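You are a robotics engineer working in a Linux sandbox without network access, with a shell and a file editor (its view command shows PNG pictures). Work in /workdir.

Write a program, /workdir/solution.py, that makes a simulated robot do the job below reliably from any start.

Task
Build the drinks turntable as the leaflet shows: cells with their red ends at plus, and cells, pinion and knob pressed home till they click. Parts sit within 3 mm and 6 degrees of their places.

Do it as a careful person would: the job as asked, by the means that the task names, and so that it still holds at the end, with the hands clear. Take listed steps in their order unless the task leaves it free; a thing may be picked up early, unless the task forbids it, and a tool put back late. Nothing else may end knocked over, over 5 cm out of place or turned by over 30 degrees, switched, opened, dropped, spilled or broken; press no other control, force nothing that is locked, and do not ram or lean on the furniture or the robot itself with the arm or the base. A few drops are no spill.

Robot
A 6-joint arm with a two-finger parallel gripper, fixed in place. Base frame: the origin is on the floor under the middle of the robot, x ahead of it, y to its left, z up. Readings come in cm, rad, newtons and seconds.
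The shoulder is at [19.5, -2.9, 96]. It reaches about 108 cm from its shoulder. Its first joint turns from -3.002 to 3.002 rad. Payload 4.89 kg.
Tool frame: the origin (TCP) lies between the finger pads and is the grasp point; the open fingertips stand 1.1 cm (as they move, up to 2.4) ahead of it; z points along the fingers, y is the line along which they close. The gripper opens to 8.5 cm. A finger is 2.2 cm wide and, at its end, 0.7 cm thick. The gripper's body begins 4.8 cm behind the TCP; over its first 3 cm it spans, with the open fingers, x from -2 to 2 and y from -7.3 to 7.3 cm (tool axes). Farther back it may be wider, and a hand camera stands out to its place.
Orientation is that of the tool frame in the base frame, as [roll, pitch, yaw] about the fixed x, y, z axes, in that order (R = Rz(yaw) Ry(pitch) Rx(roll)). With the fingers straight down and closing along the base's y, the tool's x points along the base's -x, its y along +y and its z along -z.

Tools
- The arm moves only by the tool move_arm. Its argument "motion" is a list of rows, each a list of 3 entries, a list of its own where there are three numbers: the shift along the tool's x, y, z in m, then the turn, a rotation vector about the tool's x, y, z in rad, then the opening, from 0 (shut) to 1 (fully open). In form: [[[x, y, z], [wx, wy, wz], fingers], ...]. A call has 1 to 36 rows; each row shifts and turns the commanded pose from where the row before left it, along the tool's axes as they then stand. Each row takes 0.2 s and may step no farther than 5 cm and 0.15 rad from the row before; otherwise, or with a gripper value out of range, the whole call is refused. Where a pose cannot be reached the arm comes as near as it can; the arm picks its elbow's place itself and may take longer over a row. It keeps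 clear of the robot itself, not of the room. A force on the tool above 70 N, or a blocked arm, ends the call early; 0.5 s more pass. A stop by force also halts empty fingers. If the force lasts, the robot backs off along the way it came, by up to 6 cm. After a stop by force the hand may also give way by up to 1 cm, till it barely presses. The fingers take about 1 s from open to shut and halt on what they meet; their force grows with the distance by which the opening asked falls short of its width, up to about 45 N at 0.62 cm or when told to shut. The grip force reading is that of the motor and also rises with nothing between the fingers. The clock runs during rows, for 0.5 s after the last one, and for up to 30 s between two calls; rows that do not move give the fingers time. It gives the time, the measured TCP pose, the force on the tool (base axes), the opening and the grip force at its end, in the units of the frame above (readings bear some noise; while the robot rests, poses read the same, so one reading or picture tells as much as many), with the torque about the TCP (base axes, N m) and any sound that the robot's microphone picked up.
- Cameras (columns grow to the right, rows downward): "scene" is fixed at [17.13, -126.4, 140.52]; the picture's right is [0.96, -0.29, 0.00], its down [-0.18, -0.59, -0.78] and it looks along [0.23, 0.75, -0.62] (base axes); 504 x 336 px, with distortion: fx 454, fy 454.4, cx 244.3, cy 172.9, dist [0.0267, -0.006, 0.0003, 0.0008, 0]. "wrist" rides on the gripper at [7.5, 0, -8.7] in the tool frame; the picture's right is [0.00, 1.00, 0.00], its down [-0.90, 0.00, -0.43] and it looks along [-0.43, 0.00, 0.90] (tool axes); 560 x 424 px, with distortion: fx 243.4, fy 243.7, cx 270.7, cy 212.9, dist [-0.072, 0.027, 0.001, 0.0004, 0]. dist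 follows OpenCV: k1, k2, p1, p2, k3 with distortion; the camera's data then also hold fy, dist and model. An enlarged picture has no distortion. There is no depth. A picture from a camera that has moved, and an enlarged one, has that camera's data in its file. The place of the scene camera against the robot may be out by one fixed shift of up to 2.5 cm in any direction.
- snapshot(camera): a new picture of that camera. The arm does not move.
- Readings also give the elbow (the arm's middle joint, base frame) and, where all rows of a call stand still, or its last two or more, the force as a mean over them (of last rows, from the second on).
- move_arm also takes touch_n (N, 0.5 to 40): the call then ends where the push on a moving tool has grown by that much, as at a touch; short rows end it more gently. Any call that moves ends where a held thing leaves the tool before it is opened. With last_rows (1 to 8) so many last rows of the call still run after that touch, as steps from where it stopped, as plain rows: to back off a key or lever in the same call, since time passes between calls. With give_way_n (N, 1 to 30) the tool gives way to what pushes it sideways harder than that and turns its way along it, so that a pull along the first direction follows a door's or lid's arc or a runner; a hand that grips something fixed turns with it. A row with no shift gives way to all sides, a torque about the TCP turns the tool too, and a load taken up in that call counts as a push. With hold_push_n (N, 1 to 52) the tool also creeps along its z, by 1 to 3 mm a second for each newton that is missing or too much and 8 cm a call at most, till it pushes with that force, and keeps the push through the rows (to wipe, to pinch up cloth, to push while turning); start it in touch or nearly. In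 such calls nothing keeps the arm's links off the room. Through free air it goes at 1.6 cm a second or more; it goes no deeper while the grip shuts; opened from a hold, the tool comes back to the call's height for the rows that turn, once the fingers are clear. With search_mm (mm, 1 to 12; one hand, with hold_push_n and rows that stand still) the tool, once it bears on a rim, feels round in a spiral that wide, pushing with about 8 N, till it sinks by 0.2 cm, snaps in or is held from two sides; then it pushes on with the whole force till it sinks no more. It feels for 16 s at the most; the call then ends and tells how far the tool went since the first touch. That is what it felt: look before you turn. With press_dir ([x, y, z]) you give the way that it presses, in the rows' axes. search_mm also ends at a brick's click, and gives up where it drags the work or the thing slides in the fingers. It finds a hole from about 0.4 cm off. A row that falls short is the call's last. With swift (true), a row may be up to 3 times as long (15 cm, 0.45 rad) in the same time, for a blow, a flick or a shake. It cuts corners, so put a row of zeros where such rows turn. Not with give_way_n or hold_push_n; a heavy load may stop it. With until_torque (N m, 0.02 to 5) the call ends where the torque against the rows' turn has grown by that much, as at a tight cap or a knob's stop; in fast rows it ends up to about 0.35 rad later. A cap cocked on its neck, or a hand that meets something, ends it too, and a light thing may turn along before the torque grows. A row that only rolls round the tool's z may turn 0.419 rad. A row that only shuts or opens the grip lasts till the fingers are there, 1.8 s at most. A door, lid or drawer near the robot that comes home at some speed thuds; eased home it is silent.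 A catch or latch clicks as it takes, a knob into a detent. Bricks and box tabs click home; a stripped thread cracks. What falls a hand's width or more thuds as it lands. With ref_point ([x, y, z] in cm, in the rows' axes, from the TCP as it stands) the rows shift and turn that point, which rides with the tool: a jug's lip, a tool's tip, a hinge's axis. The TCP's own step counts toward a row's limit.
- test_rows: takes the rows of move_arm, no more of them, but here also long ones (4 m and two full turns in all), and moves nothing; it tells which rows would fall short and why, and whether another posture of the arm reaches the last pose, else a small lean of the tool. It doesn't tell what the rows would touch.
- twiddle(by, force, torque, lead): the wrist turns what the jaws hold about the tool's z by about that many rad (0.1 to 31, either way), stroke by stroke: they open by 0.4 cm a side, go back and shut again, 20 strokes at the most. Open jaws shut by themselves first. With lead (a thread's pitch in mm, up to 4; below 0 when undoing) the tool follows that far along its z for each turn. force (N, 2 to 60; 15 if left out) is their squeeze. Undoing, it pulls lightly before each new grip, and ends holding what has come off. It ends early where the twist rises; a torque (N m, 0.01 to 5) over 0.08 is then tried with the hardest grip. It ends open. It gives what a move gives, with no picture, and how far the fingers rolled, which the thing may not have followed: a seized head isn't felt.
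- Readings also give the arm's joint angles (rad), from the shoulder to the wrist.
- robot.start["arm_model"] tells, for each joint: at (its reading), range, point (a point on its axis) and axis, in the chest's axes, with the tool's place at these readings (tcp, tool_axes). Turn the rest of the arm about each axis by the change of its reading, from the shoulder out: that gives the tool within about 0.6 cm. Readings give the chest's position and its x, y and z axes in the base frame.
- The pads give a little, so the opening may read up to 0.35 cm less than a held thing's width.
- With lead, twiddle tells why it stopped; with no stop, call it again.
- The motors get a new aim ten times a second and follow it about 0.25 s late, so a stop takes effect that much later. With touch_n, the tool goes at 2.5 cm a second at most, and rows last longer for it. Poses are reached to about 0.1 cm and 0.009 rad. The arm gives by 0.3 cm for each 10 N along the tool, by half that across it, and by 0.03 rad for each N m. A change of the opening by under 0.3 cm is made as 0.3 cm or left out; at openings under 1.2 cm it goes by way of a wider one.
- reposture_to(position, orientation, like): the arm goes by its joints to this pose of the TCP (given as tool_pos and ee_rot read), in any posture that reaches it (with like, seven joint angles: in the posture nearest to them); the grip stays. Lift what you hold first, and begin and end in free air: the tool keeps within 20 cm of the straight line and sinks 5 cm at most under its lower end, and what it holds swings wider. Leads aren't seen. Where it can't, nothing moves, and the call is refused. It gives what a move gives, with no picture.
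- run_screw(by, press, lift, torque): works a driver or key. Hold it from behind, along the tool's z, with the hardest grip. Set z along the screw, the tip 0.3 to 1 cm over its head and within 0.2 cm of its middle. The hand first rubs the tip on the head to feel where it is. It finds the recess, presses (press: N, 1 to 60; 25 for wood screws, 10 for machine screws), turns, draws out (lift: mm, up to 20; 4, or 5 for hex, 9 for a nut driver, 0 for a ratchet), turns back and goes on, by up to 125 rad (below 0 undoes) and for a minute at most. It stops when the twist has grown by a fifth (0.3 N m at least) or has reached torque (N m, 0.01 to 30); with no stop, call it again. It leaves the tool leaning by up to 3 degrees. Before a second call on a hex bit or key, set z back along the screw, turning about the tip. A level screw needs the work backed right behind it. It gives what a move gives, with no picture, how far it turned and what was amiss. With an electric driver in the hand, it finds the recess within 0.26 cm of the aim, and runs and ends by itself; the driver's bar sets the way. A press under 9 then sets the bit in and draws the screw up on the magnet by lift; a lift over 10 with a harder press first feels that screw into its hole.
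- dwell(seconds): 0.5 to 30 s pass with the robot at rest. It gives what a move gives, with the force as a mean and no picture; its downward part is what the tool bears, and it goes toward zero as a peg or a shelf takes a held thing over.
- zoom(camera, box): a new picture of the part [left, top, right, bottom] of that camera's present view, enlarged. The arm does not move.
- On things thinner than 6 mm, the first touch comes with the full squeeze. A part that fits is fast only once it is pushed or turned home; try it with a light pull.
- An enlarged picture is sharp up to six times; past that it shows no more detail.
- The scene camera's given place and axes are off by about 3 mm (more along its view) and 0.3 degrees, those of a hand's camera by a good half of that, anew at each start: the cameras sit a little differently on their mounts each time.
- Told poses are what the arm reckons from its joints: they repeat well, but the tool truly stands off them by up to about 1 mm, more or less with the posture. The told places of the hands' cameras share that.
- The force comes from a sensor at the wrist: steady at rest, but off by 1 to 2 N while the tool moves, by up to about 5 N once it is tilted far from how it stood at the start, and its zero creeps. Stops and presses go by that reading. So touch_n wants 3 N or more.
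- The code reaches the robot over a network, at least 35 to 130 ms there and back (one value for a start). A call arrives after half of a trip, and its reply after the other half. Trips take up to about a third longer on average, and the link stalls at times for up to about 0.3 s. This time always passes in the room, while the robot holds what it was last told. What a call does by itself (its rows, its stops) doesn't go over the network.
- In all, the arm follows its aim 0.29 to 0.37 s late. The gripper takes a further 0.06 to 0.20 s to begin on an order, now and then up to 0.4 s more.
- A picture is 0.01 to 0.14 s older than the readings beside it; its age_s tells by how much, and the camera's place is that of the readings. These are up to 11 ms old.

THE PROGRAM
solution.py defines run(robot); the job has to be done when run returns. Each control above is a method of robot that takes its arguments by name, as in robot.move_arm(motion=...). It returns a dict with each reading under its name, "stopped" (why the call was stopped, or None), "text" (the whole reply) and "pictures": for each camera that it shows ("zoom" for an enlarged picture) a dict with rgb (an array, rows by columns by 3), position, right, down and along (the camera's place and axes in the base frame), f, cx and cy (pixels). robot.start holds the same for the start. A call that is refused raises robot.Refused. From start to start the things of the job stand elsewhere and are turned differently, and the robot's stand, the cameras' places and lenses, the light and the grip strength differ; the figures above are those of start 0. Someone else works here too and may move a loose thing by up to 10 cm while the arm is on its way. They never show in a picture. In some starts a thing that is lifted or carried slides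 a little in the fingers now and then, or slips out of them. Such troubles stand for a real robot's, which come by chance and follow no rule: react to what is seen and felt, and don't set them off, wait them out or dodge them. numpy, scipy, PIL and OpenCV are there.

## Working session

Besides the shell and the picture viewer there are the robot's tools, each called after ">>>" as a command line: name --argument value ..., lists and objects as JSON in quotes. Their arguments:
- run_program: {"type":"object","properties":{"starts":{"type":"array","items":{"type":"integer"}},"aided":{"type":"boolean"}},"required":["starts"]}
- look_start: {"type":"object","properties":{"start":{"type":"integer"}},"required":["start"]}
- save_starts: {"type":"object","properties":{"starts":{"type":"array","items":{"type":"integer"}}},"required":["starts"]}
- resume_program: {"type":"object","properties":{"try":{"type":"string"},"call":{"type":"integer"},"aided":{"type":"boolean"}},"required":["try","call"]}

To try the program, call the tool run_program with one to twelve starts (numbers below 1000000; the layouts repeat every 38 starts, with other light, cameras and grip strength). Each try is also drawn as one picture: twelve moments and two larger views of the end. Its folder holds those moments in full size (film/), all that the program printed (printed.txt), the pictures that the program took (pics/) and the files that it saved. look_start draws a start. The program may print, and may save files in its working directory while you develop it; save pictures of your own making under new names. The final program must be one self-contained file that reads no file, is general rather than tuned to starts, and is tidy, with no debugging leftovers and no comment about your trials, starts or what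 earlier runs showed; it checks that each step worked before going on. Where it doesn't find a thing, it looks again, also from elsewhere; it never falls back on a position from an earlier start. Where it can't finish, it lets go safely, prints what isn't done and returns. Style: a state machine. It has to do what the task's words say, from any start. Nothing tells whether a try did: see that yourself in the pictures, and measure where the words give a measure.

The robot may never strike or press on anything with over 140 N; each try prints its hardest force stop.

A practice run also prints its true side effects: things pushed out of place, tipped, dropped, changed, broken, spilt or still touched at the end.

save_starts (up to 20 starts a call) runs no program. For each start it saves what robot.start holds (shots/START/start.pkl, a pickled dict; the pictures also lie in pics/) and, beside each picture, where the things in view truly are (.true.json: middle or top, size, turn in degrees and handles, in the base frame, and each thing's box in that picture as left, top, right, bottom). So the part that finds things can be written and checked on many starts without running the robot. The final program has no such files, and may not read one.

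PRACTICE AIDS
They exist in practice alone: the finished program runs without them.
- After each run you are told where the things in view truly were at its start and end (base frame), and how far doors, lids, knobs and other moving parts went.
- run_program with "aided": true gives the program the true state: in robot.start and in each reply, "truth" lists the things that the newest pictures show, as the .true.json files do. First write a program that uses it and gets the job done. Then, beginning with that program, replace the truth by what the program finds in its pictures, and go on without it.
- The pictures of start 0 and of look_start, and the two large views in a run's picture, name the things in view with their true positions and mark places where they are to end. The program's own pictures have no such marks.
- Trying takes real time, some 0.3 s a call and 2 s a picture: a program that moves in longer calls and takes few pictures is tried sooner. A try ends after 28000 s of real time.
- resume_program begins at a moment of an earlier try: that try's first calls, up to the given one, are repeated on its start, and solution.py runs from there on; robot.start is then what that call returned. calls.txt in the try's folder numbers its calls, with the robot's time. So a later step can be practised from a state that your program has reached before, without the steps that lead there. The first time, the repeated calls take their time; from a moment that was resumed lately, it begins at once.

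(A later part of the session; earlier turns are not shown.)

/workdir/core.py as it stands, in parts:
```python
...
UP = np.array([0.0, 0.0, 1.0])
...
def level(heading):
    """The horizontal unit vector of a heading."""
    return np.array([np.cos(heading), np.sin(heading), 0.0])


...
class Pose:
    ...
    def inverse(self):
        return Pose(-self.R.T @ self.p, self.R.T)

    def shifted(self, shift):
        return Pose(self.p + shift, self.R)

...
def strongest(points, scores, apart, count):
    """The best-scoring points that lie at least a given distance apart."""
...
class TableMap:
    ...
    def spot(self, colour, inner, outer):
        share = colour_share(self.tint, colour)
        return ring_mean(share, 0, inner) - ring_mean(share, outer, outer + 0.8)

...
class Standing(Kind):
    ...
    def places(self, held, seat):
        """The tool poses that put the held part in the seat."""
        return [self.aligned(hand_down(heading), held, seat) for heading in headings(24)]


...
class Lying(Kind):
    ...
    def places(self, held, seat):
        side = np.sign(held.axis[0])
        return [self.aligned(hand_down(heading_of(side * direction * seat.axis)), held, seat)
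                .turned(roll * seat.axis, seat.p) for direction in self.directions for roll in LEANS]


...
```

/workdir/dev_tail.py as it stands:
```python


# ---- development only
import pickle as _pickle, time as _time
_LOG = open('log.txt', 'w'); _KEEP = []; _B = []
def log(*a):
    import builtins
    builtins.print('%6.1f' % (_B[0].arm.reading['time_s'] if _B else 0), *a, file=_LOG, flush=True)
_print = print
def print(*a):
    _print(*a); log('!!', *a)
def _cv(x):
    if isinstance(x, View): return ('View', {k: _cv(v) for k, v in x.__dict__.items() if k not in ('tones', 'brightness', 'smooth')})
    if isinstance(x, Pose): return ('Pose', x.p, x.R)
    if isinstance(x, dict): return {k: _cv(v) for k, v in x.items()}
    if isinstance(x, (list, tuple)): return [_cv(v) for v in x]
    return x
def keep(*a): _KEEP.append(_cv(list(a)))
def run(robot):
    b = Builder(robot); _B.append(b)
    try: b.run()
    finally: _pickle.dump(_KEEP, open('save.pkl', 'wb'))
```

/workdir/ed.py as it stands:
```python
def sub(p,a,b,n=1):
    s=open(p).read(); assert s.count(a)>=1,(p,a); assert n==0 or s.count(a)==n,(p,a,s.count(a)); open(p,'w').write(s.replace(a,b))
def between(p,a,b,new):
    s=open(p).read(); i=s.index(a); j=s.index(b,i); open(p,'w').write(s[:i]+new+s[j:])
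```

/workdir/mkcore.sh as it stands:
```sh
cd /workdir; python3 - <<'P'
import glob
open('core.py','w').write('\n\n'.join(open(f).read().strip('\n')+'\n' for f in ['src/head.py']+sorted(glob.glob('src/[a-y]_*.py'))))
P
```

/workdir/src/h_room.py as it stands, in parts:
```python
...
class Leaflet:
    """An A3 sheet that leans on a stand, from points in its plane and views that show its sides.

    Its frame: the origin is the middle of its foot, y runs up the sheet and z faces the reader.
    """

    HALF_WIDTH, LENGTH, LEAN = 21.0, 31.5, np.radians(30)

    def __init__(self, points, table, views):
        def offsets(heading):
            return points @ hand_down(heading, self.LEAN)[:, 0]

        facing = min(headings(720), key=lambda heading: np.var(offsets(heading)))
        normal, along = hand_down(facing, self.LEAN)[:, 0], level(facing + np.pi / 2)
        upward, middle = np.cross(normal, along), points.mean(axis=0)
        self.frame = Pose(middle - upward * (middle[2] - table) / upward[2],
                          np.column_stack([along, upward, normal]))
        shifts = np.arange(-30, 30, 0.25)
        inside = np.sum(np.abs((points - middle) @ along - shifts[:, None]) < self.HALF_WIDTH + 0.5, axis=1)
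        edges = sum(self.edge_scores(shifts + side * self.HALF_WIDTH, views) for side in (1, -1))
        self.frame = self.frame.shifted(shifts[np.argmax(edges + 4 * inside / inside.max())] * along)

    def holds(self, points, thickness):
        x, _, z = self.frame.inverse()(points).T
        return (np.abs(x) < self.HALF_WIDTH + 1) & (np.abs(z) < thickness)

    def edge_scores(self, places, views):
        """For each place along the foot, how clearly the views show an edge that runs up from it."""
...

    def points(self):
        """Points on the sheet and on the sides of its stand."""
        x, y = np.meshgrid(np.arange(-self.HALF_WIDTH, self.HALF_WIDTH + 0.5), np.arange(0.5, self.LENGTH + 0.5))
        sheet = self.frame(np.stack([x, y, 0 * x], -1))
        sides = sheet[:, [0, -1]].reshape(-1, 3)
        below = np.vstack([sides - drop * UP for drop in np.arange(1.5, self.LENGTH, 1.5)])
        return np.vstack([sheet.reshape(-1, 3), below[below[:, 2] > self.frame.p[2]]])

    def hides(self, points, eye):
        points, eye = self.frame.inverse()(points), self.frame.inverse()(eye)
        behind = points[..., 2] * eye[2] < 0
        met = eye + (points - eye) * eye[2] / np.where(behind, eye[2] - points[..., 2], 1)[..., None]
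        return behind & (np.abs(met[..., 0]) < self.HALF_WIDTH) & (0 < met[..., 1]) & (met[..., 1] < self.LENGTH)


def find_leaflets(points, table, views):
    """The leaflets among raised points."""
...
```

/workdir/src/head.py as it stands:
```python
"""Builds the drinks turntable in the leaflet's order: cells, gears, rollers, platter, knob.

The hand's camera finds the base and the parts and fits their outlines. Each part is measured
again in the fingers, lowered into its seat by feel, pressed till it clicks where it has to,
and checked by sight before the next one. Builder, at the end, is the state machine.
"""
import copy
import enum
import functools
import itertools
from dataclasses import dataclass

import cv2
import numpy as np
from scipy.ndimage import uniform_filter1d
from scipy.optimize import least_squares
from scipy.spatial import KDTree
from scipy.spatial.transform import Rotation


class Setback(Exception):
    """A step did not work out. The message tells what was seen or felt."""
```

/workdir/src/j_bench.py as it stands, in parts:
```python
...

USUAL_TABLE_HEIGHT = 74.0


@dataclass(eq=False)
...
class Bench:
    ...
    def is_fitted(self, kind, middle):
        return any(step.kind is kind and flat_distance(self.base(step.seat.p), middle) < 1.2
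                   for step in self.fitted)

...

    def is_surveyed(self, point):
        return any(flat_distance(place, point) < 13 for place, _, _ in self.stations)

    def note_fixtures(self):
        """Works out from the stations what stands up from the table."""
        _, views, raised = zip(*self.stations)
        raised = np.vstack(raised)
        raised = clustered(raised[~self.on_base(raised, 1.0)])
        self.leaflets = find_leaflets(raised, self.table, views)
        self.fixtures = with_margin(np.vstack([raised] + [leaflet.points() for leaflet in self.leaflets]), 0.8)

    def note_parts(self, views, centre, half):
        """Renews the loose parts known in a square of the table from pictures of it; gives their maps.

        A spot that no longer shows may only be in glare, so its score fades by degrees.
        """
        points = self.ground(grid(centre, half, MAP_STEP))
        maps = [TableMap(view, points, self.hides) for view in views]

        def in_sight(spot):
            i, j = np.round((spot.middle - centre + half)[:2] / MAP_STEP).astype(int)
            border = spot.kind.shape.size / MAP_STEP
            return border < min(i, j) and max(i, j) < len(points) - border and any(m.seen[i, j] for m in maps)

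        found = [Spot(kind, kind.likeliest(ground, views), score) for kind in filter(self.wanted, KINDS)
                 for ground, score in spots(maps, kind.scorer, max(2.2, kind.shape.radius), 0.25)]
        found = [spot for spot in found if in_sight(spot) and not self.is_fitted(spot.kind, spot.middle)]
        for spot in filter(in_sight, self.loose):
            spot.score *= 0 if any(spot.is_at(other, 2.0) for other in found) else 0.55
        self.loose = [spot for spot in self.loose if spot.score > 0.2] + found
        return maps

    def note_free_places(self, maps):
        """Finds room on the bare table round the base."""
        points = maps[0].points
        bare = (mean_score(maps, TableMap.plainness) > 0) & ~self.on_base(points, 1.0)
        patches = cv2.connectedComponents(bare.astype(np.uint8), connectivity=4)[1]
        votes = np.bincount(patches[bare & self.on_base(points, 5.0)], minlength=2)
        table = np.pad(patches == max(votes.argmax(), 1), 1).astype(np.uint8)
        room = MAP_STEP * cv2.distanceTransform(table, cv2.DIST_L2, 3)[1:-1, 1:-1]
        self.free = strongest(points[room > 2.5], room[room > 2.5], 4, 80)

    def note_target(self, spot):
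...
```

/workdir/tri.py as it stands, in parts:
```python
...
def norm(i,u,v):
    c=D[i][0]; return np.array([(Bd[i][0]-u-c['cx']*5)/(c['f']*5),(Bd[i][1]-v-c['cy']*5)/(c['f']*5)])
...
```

View /workdir/tmp/a.png

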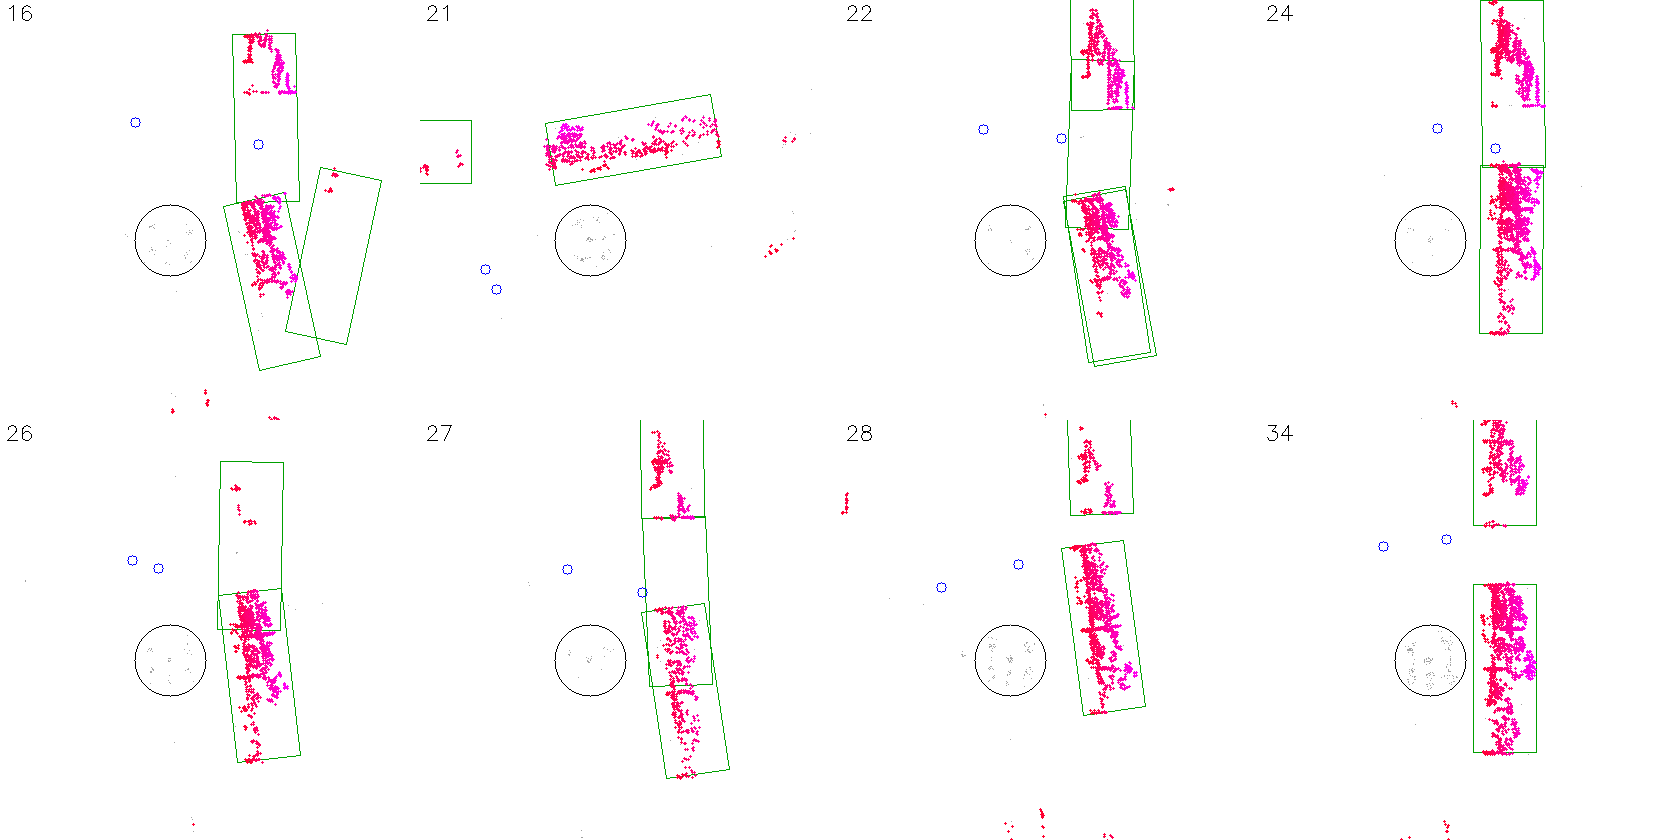

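```bash
cd /workdir && python3 - <<'E'
from ed import *
p='src/h_room.py'
between(p,"        shifts = np.arange(-30, 30, 0.25)","    def holds",'''        places, half = np.arange(-50, 50, 0.25), round(4 * self.HALF_WIDTH)
        edges = self.edge_scores(places, views)
        sides, within = np.roll(edges, half) + np.roll(edges, -half), maximum_filter1d(edges, 2 * half - 16)
        inside = np.sum(np.abs((points - middle) @ along - places[:, None]) < self.HALF_WIDTH + 0.5, axis=1)
        scores = sides - 2 * within + 2 * inside / inside.max()
        self.frame = self.frame.shifted(places[half + scores[half:-half].argmax()] * along)
        self.backward = -level(facing)

''')
between(p,"    def points(self):\n        \"\"\"Points on the sheet","    def hides",'''    def points(self):
        """Points on the sheet, on the sides of its stand and on the wall that it is taken to stand before."""
        x, y = np.meshgrid(np.arange(-self.HALF_WIDTH, self.HALF_WIDTH + 0.5), np.arange(0.5, self.LENGTH + 0.5))
        sheet = self.frame(np.stack([x, y, 0 * x], -1))
        sides = sheet[:, [0, -1]].reshape(-1, 3)
        below = np.vstack([sides - drop * UP for drop in np.arange(1.5, self.LENGTH, 1.5)])
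        wall = [self.frame([x, 0, 0]) + self.TO_WALL * self.backward + z * UP
                for x in np.arange(-34, 35, 2) for z in np.arange(1, 60, 2)]
        return np.vstack([sheet.reshape(-1, 3), below[below[:, 2] > self.frame.p[2]], wall])

    def shuts_off(self, point):
        """Whether a place lies under the stand or close to the wall."""
        behind, aside = (point - self.frame.p) @ self.backward, abs(self.frame.inverse()(point)[0])
        return behind > (1 if aside < self.HALF_WIDTH - 1 else self.TO_WALL - 4)

''')
sub(p,"HALF_WIDTH, LENGTH, LEAN = 21.0, 31.5, np.radians(30)","HALF_WIDTH, LENGTH, LEAN, TO_WALL = 21.0, 31.5, np.radians(30), 27.0")
sub('src/head.py','import uniform_filter1d','import maximum_filter1d, uniform_filter1d')
p='src/j_bench.py'
sub(p,'''        self.leaflets = find_leaflets(raised, self.table, views)
''','''        self.leaflets = find_leaflets(raised, self.table, views)
        self.loose = [spot for spot in self.loose if not self.is_shut_off(spot.middle)]
''')
sub(p,'''    def is_surveyed(''','''    def is_shut_off(self, point):
        return any(leaflet.shuts_off(point) for leaflet in self.leaflets)

    def is_surveyed(''')
sub(p,'''        found = [spot for spot in found if in_sight(spot) and not self.is_fitted(spot.kind, spot.middle)]
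''','''        found = [spot for spot in found if in_sight(spot)
                 and not (self.is_fitted(spot.kind, spot.middle) or self.is_shut_off(spot.middle))]
''')
sub(p,'''        self.free = strongest(points[room > 2.5], room[room > 2.5], 4, 80)
''','''        usable = (room > 2.5) & (np.linalg.norm(points - self.base.p, axis=2) < FREE_RADIUS)
        self.free = strongest(points[usable], room[usable], 3, 80)
''')
sub(p,'USUAL_TABLE_HEIGHT = 74.0\n','USUAL_TABLE_HEIGHT = 74.0\nFREE_RADIUS = 30.0\n')
E
sh mk.sh; python3 t_fix.py 025 | cut -c1-420
```

```text
16 [[(63.9, -75.4, -78), (64.6, -127.4, -100)], [(64.0, -75.5, -77), (61.7, -5.8, -89), (79.3, -66.1, -102)], [(64.0, -75.5, -77), (61.6, -6.1, -88), (79.3, -66.1, -102)], [(63.9, -75.6, -77), (62.1, -6.0, -94)], [(60.8, -33.5, -94), (63.9, -75.5, -77)], [(63.9, -75.4, -77)], [(63.8, -75.4, -77), (61.7, -6.0, -89)], [(63.8, -75.4, -78)], [(61.9, -6.0, -90), (63.8, -75.4, -78)], [(64.0, -75.3, -77), (61.6, -6.5, -88)]
21 [[(56.8, 84.8, 10)], [(56.7, 84.7, 10), (-8.0, 81.6, 1)], [(56.8, 84.8, 10), (-6.0, 81.6, 0)], [(56.8, 84.8, 10), (-6.0, 81.6, 0)], [(56.6, 84.7, 10), (-6.6, 81.6, 0)], [(56.8, 84.7, 10), (-6.1, 81.7, 1)], [(56.5, 84.7, 10), (-5.8, 81.7, 1)], [(56.8, 84.7, 10), (-5.8, 81.7, 1)]]
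22 [[(63.6, -75.8, -79)], [(61.8, -11.1, -90), (63.7, -75.8, -79)]]
24 [[(61.7, -62.3, -90)], [(61.7, -62.7, -90), (61.8, -5.8, -90)], [(61.7, -62.3, -91), (61.9, -6.2, -90)], [(62.1, -62.7, -90), (62.0, -5.4, -91)], [(62.1, -62.5, -90), (61.9, -5.9, -90)], [(62.0, -62.4, -90)], [(62.0, -62.4, -90), (62.2, -6.1, -90)], [(61.8, -62.4, -91), (61.2, -5.9, -89)], [(61.8, -62.4, -91), (61.8, -6.0, -90)], [(61.9, -62.5, -91), (61.6, -6.5, -87)], [(62.0, -62.6, -90), (61.8, -5.8, -89)], [(6
26 [[(64.0, -71.6, -84), (62.2, -14.0, -91)], [(64.0, -71.5, -84), (62.2, -14.0, -91)], [(64.0, -71.5, -84), (62.3, -11.0, -91)], [(64.0, -71.2, -84), (62.3, -11.0, -91)], [(64.0, -71.2, -84), (61.9, -11.3, -90)], [(64.1, -71.7, -83), (61.9, -11.3, -90)]]
27 [[(75.3, -71.1, -82)], [(75.3, -71.1, -82), (71.5, -6.0, -88)], [(75.1, -71.3, -82), (71.7, -5.6, -89)], [(72.9, -48.0, -87), (75.2, -71.1, -83), (71.9, -5.8, -90)], [(75.3, -70.9, -83)], [(75.3, -71.0, -82), (71.7, -5.8, -88)], [(75.3, -71.2, -82), (71.7, -5.8, -88)], [(75.2, -71.0, -82)], [(75.2, -71.1, -82), (71.6, -5.9, -89)], [(75.3, -71.0, -83), (71.1, -6.9, -86)], [(75.3, -71.2, -83), (71.4, -5.8, -88)], [(
28 [[(72.8, -51.4, -83)], [(72.9, -51.7, -83), (71.7, -1.4, -88)], [(72.8, -51.3, -83), (71.7, -1.4, -88)], [(72.8, -51.3, -83), (71.7, -1.2, -88)], [(72.8, -51.3, -83), (71.7, -0.7, -88)], [(72.8, -51.2, -83), (71.7, -0.7, -88)]]
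34 [[(71.9, -62.9, -90), (71.5, -6.5, -88)], [(72.0, -62.9, -90), (72.0, -5.6, -90)], [(72.0, -62.8, -90), (72.0, -5.6, -90)], [(71.9, -62.4, -90), (72.0, -5.6, -90)], [(72.0, -62.9, -90), (72.0, -5.6, -90)]]
```

View /workdir/tmp/a.png

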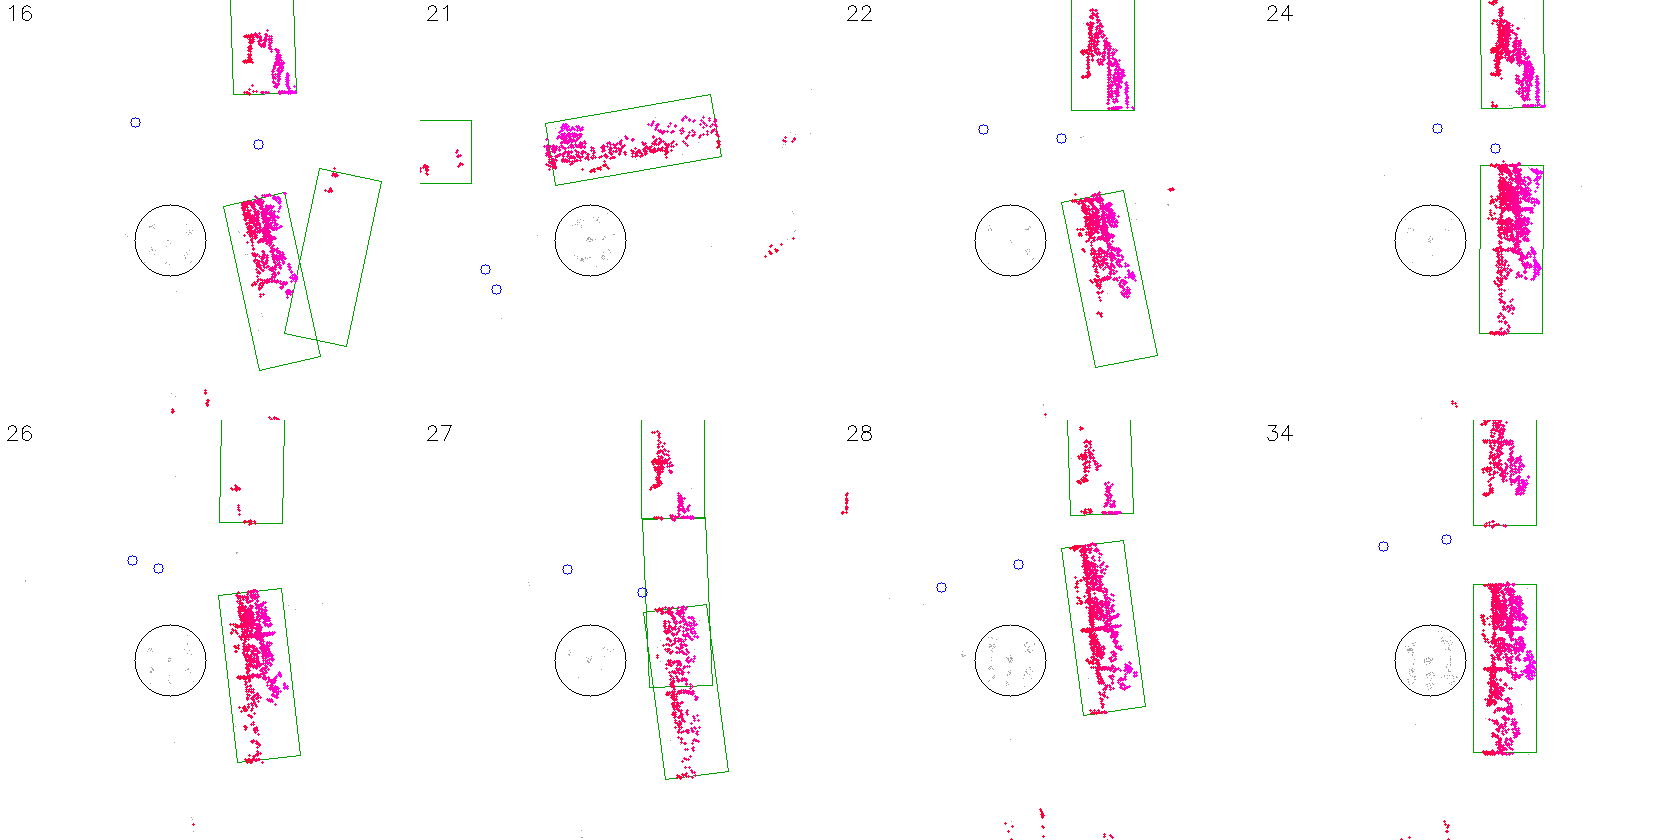

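```bash
cd /workdir && ls && wc -l src/* && cat mk.sh && cat src/head* src/a_geometry* src/b_arm*
```

```text
core.py
dev_tail.py
devtools.py
ed.py
exp2.py
exp_common.py
lib0.py
mk.sh
mkcore.sh
mont.py
pics
runs
shots
solution.py
src
src_v0
src_v1
src_v2
start0
stitch.py
summ.py
t_bench.py
t_confirm.py
t_find.py
t_fix.py
t_hover.py
t_ident.py
t_leaf.py
t_near.py
t_raised.py
t_room.py
t_scene.py
t_seat.py
tmp
tri.py
   110 src/a_geometry.py
   194 src/b_arm.py
   257 src/c_view.py
   171 src/d_base.py
   162 src/e_shapes.py
   105 src/f_eyes.py
   114 src/g_finder.py
   157 src/h_room.py
    22 src/head.py
   279 src/i_parts.py
   165 src/j_bench.py
   128 src/k_pilot.py
   257 src/l_lookout.py
   292 src/m_builder.py
  2413 total
cd /workdir; sh mkcore.sh; cat core.py dev_tail.py > solution.py; python3 -m pyflakes solution.py 2>/dev/null; python3 -c "import ast;ast.parse(open('solution.py').read())"
"""Builds the drinks turntable in the leaflet's order: cells, gears, rollers, platter, knob.

The hand's camera finds the base and the parts and fits their outlines. Each part is measured
again in the fingers, lowered into its seat by feel, pressed till it clicks where it has to,
and checked by sight before the next one. Builder, at the end, is the state machine.
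"""
import copy
import enum
import functools
import itertools
from dataclasses import dataclass

import cv2
import numpy as np
from scipy.ndimage import maximum_filter1d, uniform_filter1d
from scipy.optimize import least_squares
from scipy.spatial import KDTree
from scipy.spatial.transform import Rotation


class Setback(Exception):
    """A step did not work out. The message tells what was seen or felt."""
# ---------------------------------------------------------------- geometry (cm, rad)

UP = np.array([0.0, 0.0, 1.0])


def unit(v):
    v = np.asarray(v, float)
    return v / np.linalg.norm(v, axis=-1, keepdims=True)


def wrap(angle):
    return (angle + np.pi) % (2 * np.pi) - np.pi


def level(heading):
    """The horizontal unit vector of a heading."""
    return np.array([np.cos(heading), np.sin(heading), 0.0])


def heading_of(v):
    return float(np.arctan2(v[1], v[0]))


def turn(rotvec):
    return Rotation.from_rotvec(rotvec).as_matrix()


def rotvec_of(matrix):
    return Rotation.from_matrix(matrix).as_rotvec()


def angle_between(a, b):
    return float(np.arctan2(np.linalg.norm(np.cross(a, b)), np.dot(a, b)))


def swing(a, b):
    """The rotation vector of the shortest turn that takes direction a to direction b."""
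    axis = np.cross(a, b)
    if np.linalg.norm(axis) < 1e-9:
        return np.zeros(3) if np.dot(a, b) > 0 else np.pi * across(a)[0]
    return unit(axis) * angle_between(a, b)


def across(axis):
    """Two unit vectors that make a right-handed frame with the axis."""
    e1 = unit(np.cross(np.eye(3)[np.argmin(np.abs(axis))], axis))
    return e1, np.cross(axis, e1)


def flat_distance(a, b):
    return float(np.hypot(a[0] - b[0], a[1] - b[1]))


def headings(count):
    return np.arange(count) * 2 * np.pi / count


def hand_down(heading, pitch=0.0):
    """Tool axes with the fingers down and the camera towards the heading.

    A positive pitch leans the fingertips towards the camera's side.
    """
    x = level(heading)
    return np.column_stack([x, np.cross(-UP, x), -UP]) @ turn([0, pitch, 0])


class Pose:
    """A place p with axes R (its columns)."""

    def __init__(self, p, R=None):
        self.p = np.array(p, float)
        self.R = np.eye(3) if R is None else np.array(R, float)

    def __call__(self, points):
        return np.asarray(points, float) @ self.R.T + self.p

    def __matmul__(self, other):
        return Pose(self(other.p), self.R @ other.R)

    def inverse(self):
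        return Pose(-self.R.T @ self.p, self.R.T)

    def shifted(self, shift):
        return Pose(self.p + shift, self.R)

    def turned(self, rotvec, pivot):
        rotation = turn(rotvec)
        return Pose(pivot + rotation @ (self.p - pivot), rotation @ self.R)

    def towards(self, other, share):
        return Pose(self.p + share * (other.p - self.p), self.R @ turn(share * rotvec_of(self.R.T @ other.R)))

    def angle_to(self, other):
        return float(np.linalg.norm(rotvec_of(self.R.T @ other.R)))

    def at_height(self, z):
        return Pose([self.p[0], self.p[1], z], self.R)

    @property
    def axis(self):
        return self.R[:, 2]

    @property
    def heading(self):
        return heading_of(self.R[:, 0])


def along_axis(p, axis):
    """A pose whose z lies along the axis."""
    return Pose(p, turn(swing(UP, unit(axis))))
# ---------------------------------------------------------------- the arm

FULL_OPENING = 8.5
FINGER_HALF_WIDTH = 1.1
LEAST_STRETCH = 23.0


def tip_reach(opening):
    """How far the fingertips stand ahead of the TCP at this opening."""
    return float(np.interp(opening, [0, 1.2, 2.4, 3.5, 5.0, 7.0, 8.5],
                           [2.41, 2.44, 2.39, 2.30, 2.09, 1.63, 1.08]))


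def hand_boxes(opening):
    """The low and the high corners, in tool axes, of boxes round the gripper and its fingers."""
    tip, gap = tip_reach(opening), opening / 2
    boxes = [([-3.8, -7.3, -16], [3.8, 7.3, -7.8]), ([-2, -7.3, -7.8], [2, 7.3, -4.8])]
    for x, inner, outer, front, back in ((FINGER_HALF_WIDTH + 0.03, -0.01, 0.8, 0.03, -3.9),
                                         (0.8, 0.7, 1.7, -0.9, -3.9), (2, 0.3, 3.2, -3.7, -7.4)):
        for side in (1, -1):
            y = sorted([side * (gap + inner), side * (gap + outer)])
            boxes.append(([-x, y[0], tip + back], [x, y[1], tip + front]))
    return np.array(boxes, float)


class Kinematics:
    """Tells which tool poses the arm can take with its wrist pointing down."""

    def __init__(self, start):
        model = start['arm_model']
        point, axis = np.array(model['point']), np.array(model['axis'])
        tool_z = np.array(model['tool_axes'][2])

        def in_plane(v):
            return np.linalg.norm(v - axis[1] * (v @ axis[1]))

        self.origin = point[0] + start['chest position']
        self.span = in_plane(point[3] - point[1]) + in_plane(point[4] - point[3])
        self.side = (point[5] - point[0]) @ axis[1]
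        self.wrist = abs((point[6] - point[5]) @ axis[5])
        self.hand = (np.array(model['tcp']) - point[5]) @ tool_z
        self.roll_limit = model['range'][6][1]

    def solve(self, pose):
        """The arm's stretch (cm), the heading of its plane and the last joint's angle."""
        centre = pose.p - self.hand * pose.axis - self.origin
        radius = max(np.hypot(*centre[:2]), self.side + 1)
        plane = heading_of(centre) - np.arcsin(self.side / radius)
        normal = level(plane + np.pi / 2)
        inward = unit(np.cross(normal, pose.axis))
        stretch = np.linalg.norm(centre + self.wrist * inward - self.side * normal)
        x = pose.R[:, 0]
        roll = np.arctan2(np.cross(inward, x) @ pose.axis, inward @ x)
        return stretch, plane, roll

    def can_reach(self, pose, spare=1.0):
        stretch, _, roll = self.solve(pose)
        return LEAST_STRETCH + spare < stretch < self.span - spare and abs(roll) < self.roll_limit - spare / 4

    def towards_robot(self, point):
        """The heading at which the last joint stands in the middle of its range."""
        return self.solve(Pose(point, hand_down(0)))[1] + np.pi

    def leaned(self, pose, pivot, spare):
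        """The pose, leaned about the pivot just enough for the arm to stretch to it."""
        stretch, plane, _ = self.solve(pose)
        axis = level(plane + np.pi / 2) * (1 if stretch < self.span / 2 else -1)
        for lean in np.arange(0, 0.9, 0.01):
            tried = pose.turned(lean * axis, pivot)
            if LEAST_STRETCH + spare < self.solve(tried)[0] < self.span - spare:
                break
        return tried

    def split(self, pose):
        """A tool's axes as a lean and a heading that is unwrapped like the last joint."""
        lean = swing(-UP, pose.axis)
        heading = heading_of(turn(-lean) @ pose.R[:, 0])
        _, plane, roll = self.solve(pose)
        middle = plane + np.pi - roll
        return lean, middle + wrap(heading - middle)

    def line(self, start, goal, step=4.0):
        """Poses on the straight line from start to goal that the arm can take."""
        lean0, heading0 = self.split(start)
        lean1, heading1 = self.split(goal)
        angle = abs(heading1 - heading0) + np.linalg.norm(lean1 - lean0)
        count = int(np.ceil(max(np.linalg.norm(goal.p - start.p), 30 * angle, 1e-6) / step))
        poses = [Pose(start.p + t * (goal.p - start.p),
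                      turn(lean0 + t * (lean1 - lean0)) @ hand_down(heading0 + t * (heading1 - heading0)))
                 for t in np.arange(1, count + 1) / count]
        return [self.leaned(pose, pose.p, 0.5) for pose in poses]


class Arm:
    """Moves the tool to poses in the base frame and keeps the latest readings.

    aim is the pose that the robot was last told to take, width the opening asked of it.
    """

    def __init__(self, robot):
        self.robot = robot
        self.kinematics = Kinematics(robot.start)
        self.reading = robot.start
        self.aim = self.pose
        self.width = FULL_OPENING
        self.clicks = 0

    @property
    def pose(self):
        axes = Rotation.from_euler('xyz', self.reading['ee_rot']).as_matrix()
        return Pose(self.reading['tool_pos'], axes)

    @property
    def force(self):
        return np.array(self.reading['contact_force'], float)

    @property
    def opening(self):
        return self.reading['opening']

    def follow(self, poses, touch=None):
        """Sends the poses as rows. With touch (N), tells whether the tool met something."""
        if not all(self.kinematics.can_reach(pose, 0.1) for pose in poses):
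            raise Setback('the way leads out of the arm\'s reach')
        way = [self.aim]
        for pose in poses:
            last = way[-1]
            count = 1 + int(max(np.linalg.norm(pose.p - last.p) / 4.9, last.angle_to(pose) / 0.145))
            way += [last.towards(pose, k / count) for k in range(1, count + 1)]
        fingers = float(np.clip(self.width / FULL_OPENING, 0, 1))
        for first in range(0, len(way) - 1, 36):
            part = way[first:first + 37]
            steps = [a.inverse() @ b for a, b in zip(part, part[1:])]
            rows = [[(s.p / 100).tolist(), rotvec_of(s.R).tolist(), fingers] for s in steps]
            self.reading = self.robot.move_arm(motion=rows, **({'touch_n': touch} if touch else {}))
            self.aim = part[-1]
            self.clicks += sum(line.startswith('heard') and ('snap' in line or 'click' in line)
                               for line in self.reading['text'].splitlines())
            give = 1 + 0.07 * np.linalg.norm(self.force)
            astray = np.linalg.norm(self.pose.p - self.aim.p) > give or self.pose.angle_to(self.aim) > 0.05 * give
            if self.reading['stopped'] or astray:
                self.aim = self.pose
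                if touch and self.reading['stopped']:
                    return True
                raise Setback(self.reading['stopped'] or 'the arm fell short of its aim')
        return False

    def move(self, *goals, step=4.0):
        """Moves through free air and comes to rest."""
        poses = [self.aim]
        for goal in goals:
            poses += self.kinematics.line(poses[-1], goal, step)
        self.follow(poses[1:] + [poses[-1]] * 2)
        self.aim = self.aim.towards(self.pose, 0.3)

    def rise(self, height, step=1.5):
        self.move(self.aim.shifted(height * UP), step=step)

    def nudge(self, shift, spin=(0, 0, 0)):
        self.follow([Pose(self.aim.p + shift, turn(spin) @ self.aim.R)] * 2)

    def close_in(self, goal, start, stop):
        """Comes down from start to stop cm over the goal, steering out what the joints lag by."""
        for turn_no, height in enumerate([*np.linspace(start, stop, 4), stop, stop, stop]):
            miss = goal.p + height * UP - self.pose.p
            if turn_no >= 4 and np.hypot(*miss[:2]) < 0.06:
                break
            self.nudge(miss * [0.8, 0.8, 1], 0.5 * rotvec_of(goal.R @ self.pose.R.T))

    def feel_down(self, depth, touch=4.0):
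        """Goes down slowly by depth or till the tool meets something; tells whether it did."""
        count = int(depth / 0.22) + 1
        return self.follow([self.aim.shifted(-depth * k / count * UP) for k in range(1, count + 1)], touch)

    def set_fingers(self, width):
        self.width = width
        self.follow([self.aim] * 2)

    def push_down(self, floor, limit):
        """Lowers the tool in small steps, giving way to side forces, till it pushes with limit(gap).

        floor: the tool's height with the part home. Returns the gap that is left to it.
        """
        zero = self.force
        for _ in range(60):
            gap, push = self.pose.p[2] - floor, self.force - zero
            if abs(push).max() > 2: log('   gap %.2f' % gap, push.round(1), self.clicks)
            if push[2] > limit(gap) or gap < -0.35:
                break
            side = np.sign(push[:2]) * np.maximum(np.abs(push[:2]) - 1, 0)
            self.nudge(np.r_[np.clip(0.012 * side, -0.06, 0.06), -0.18 if push[2] < 14 else -0.25])
        if push[2] > 3:
            self.nudge((self.pose.p[2] - self.aim.p[2]) * UP)
        return gap
```

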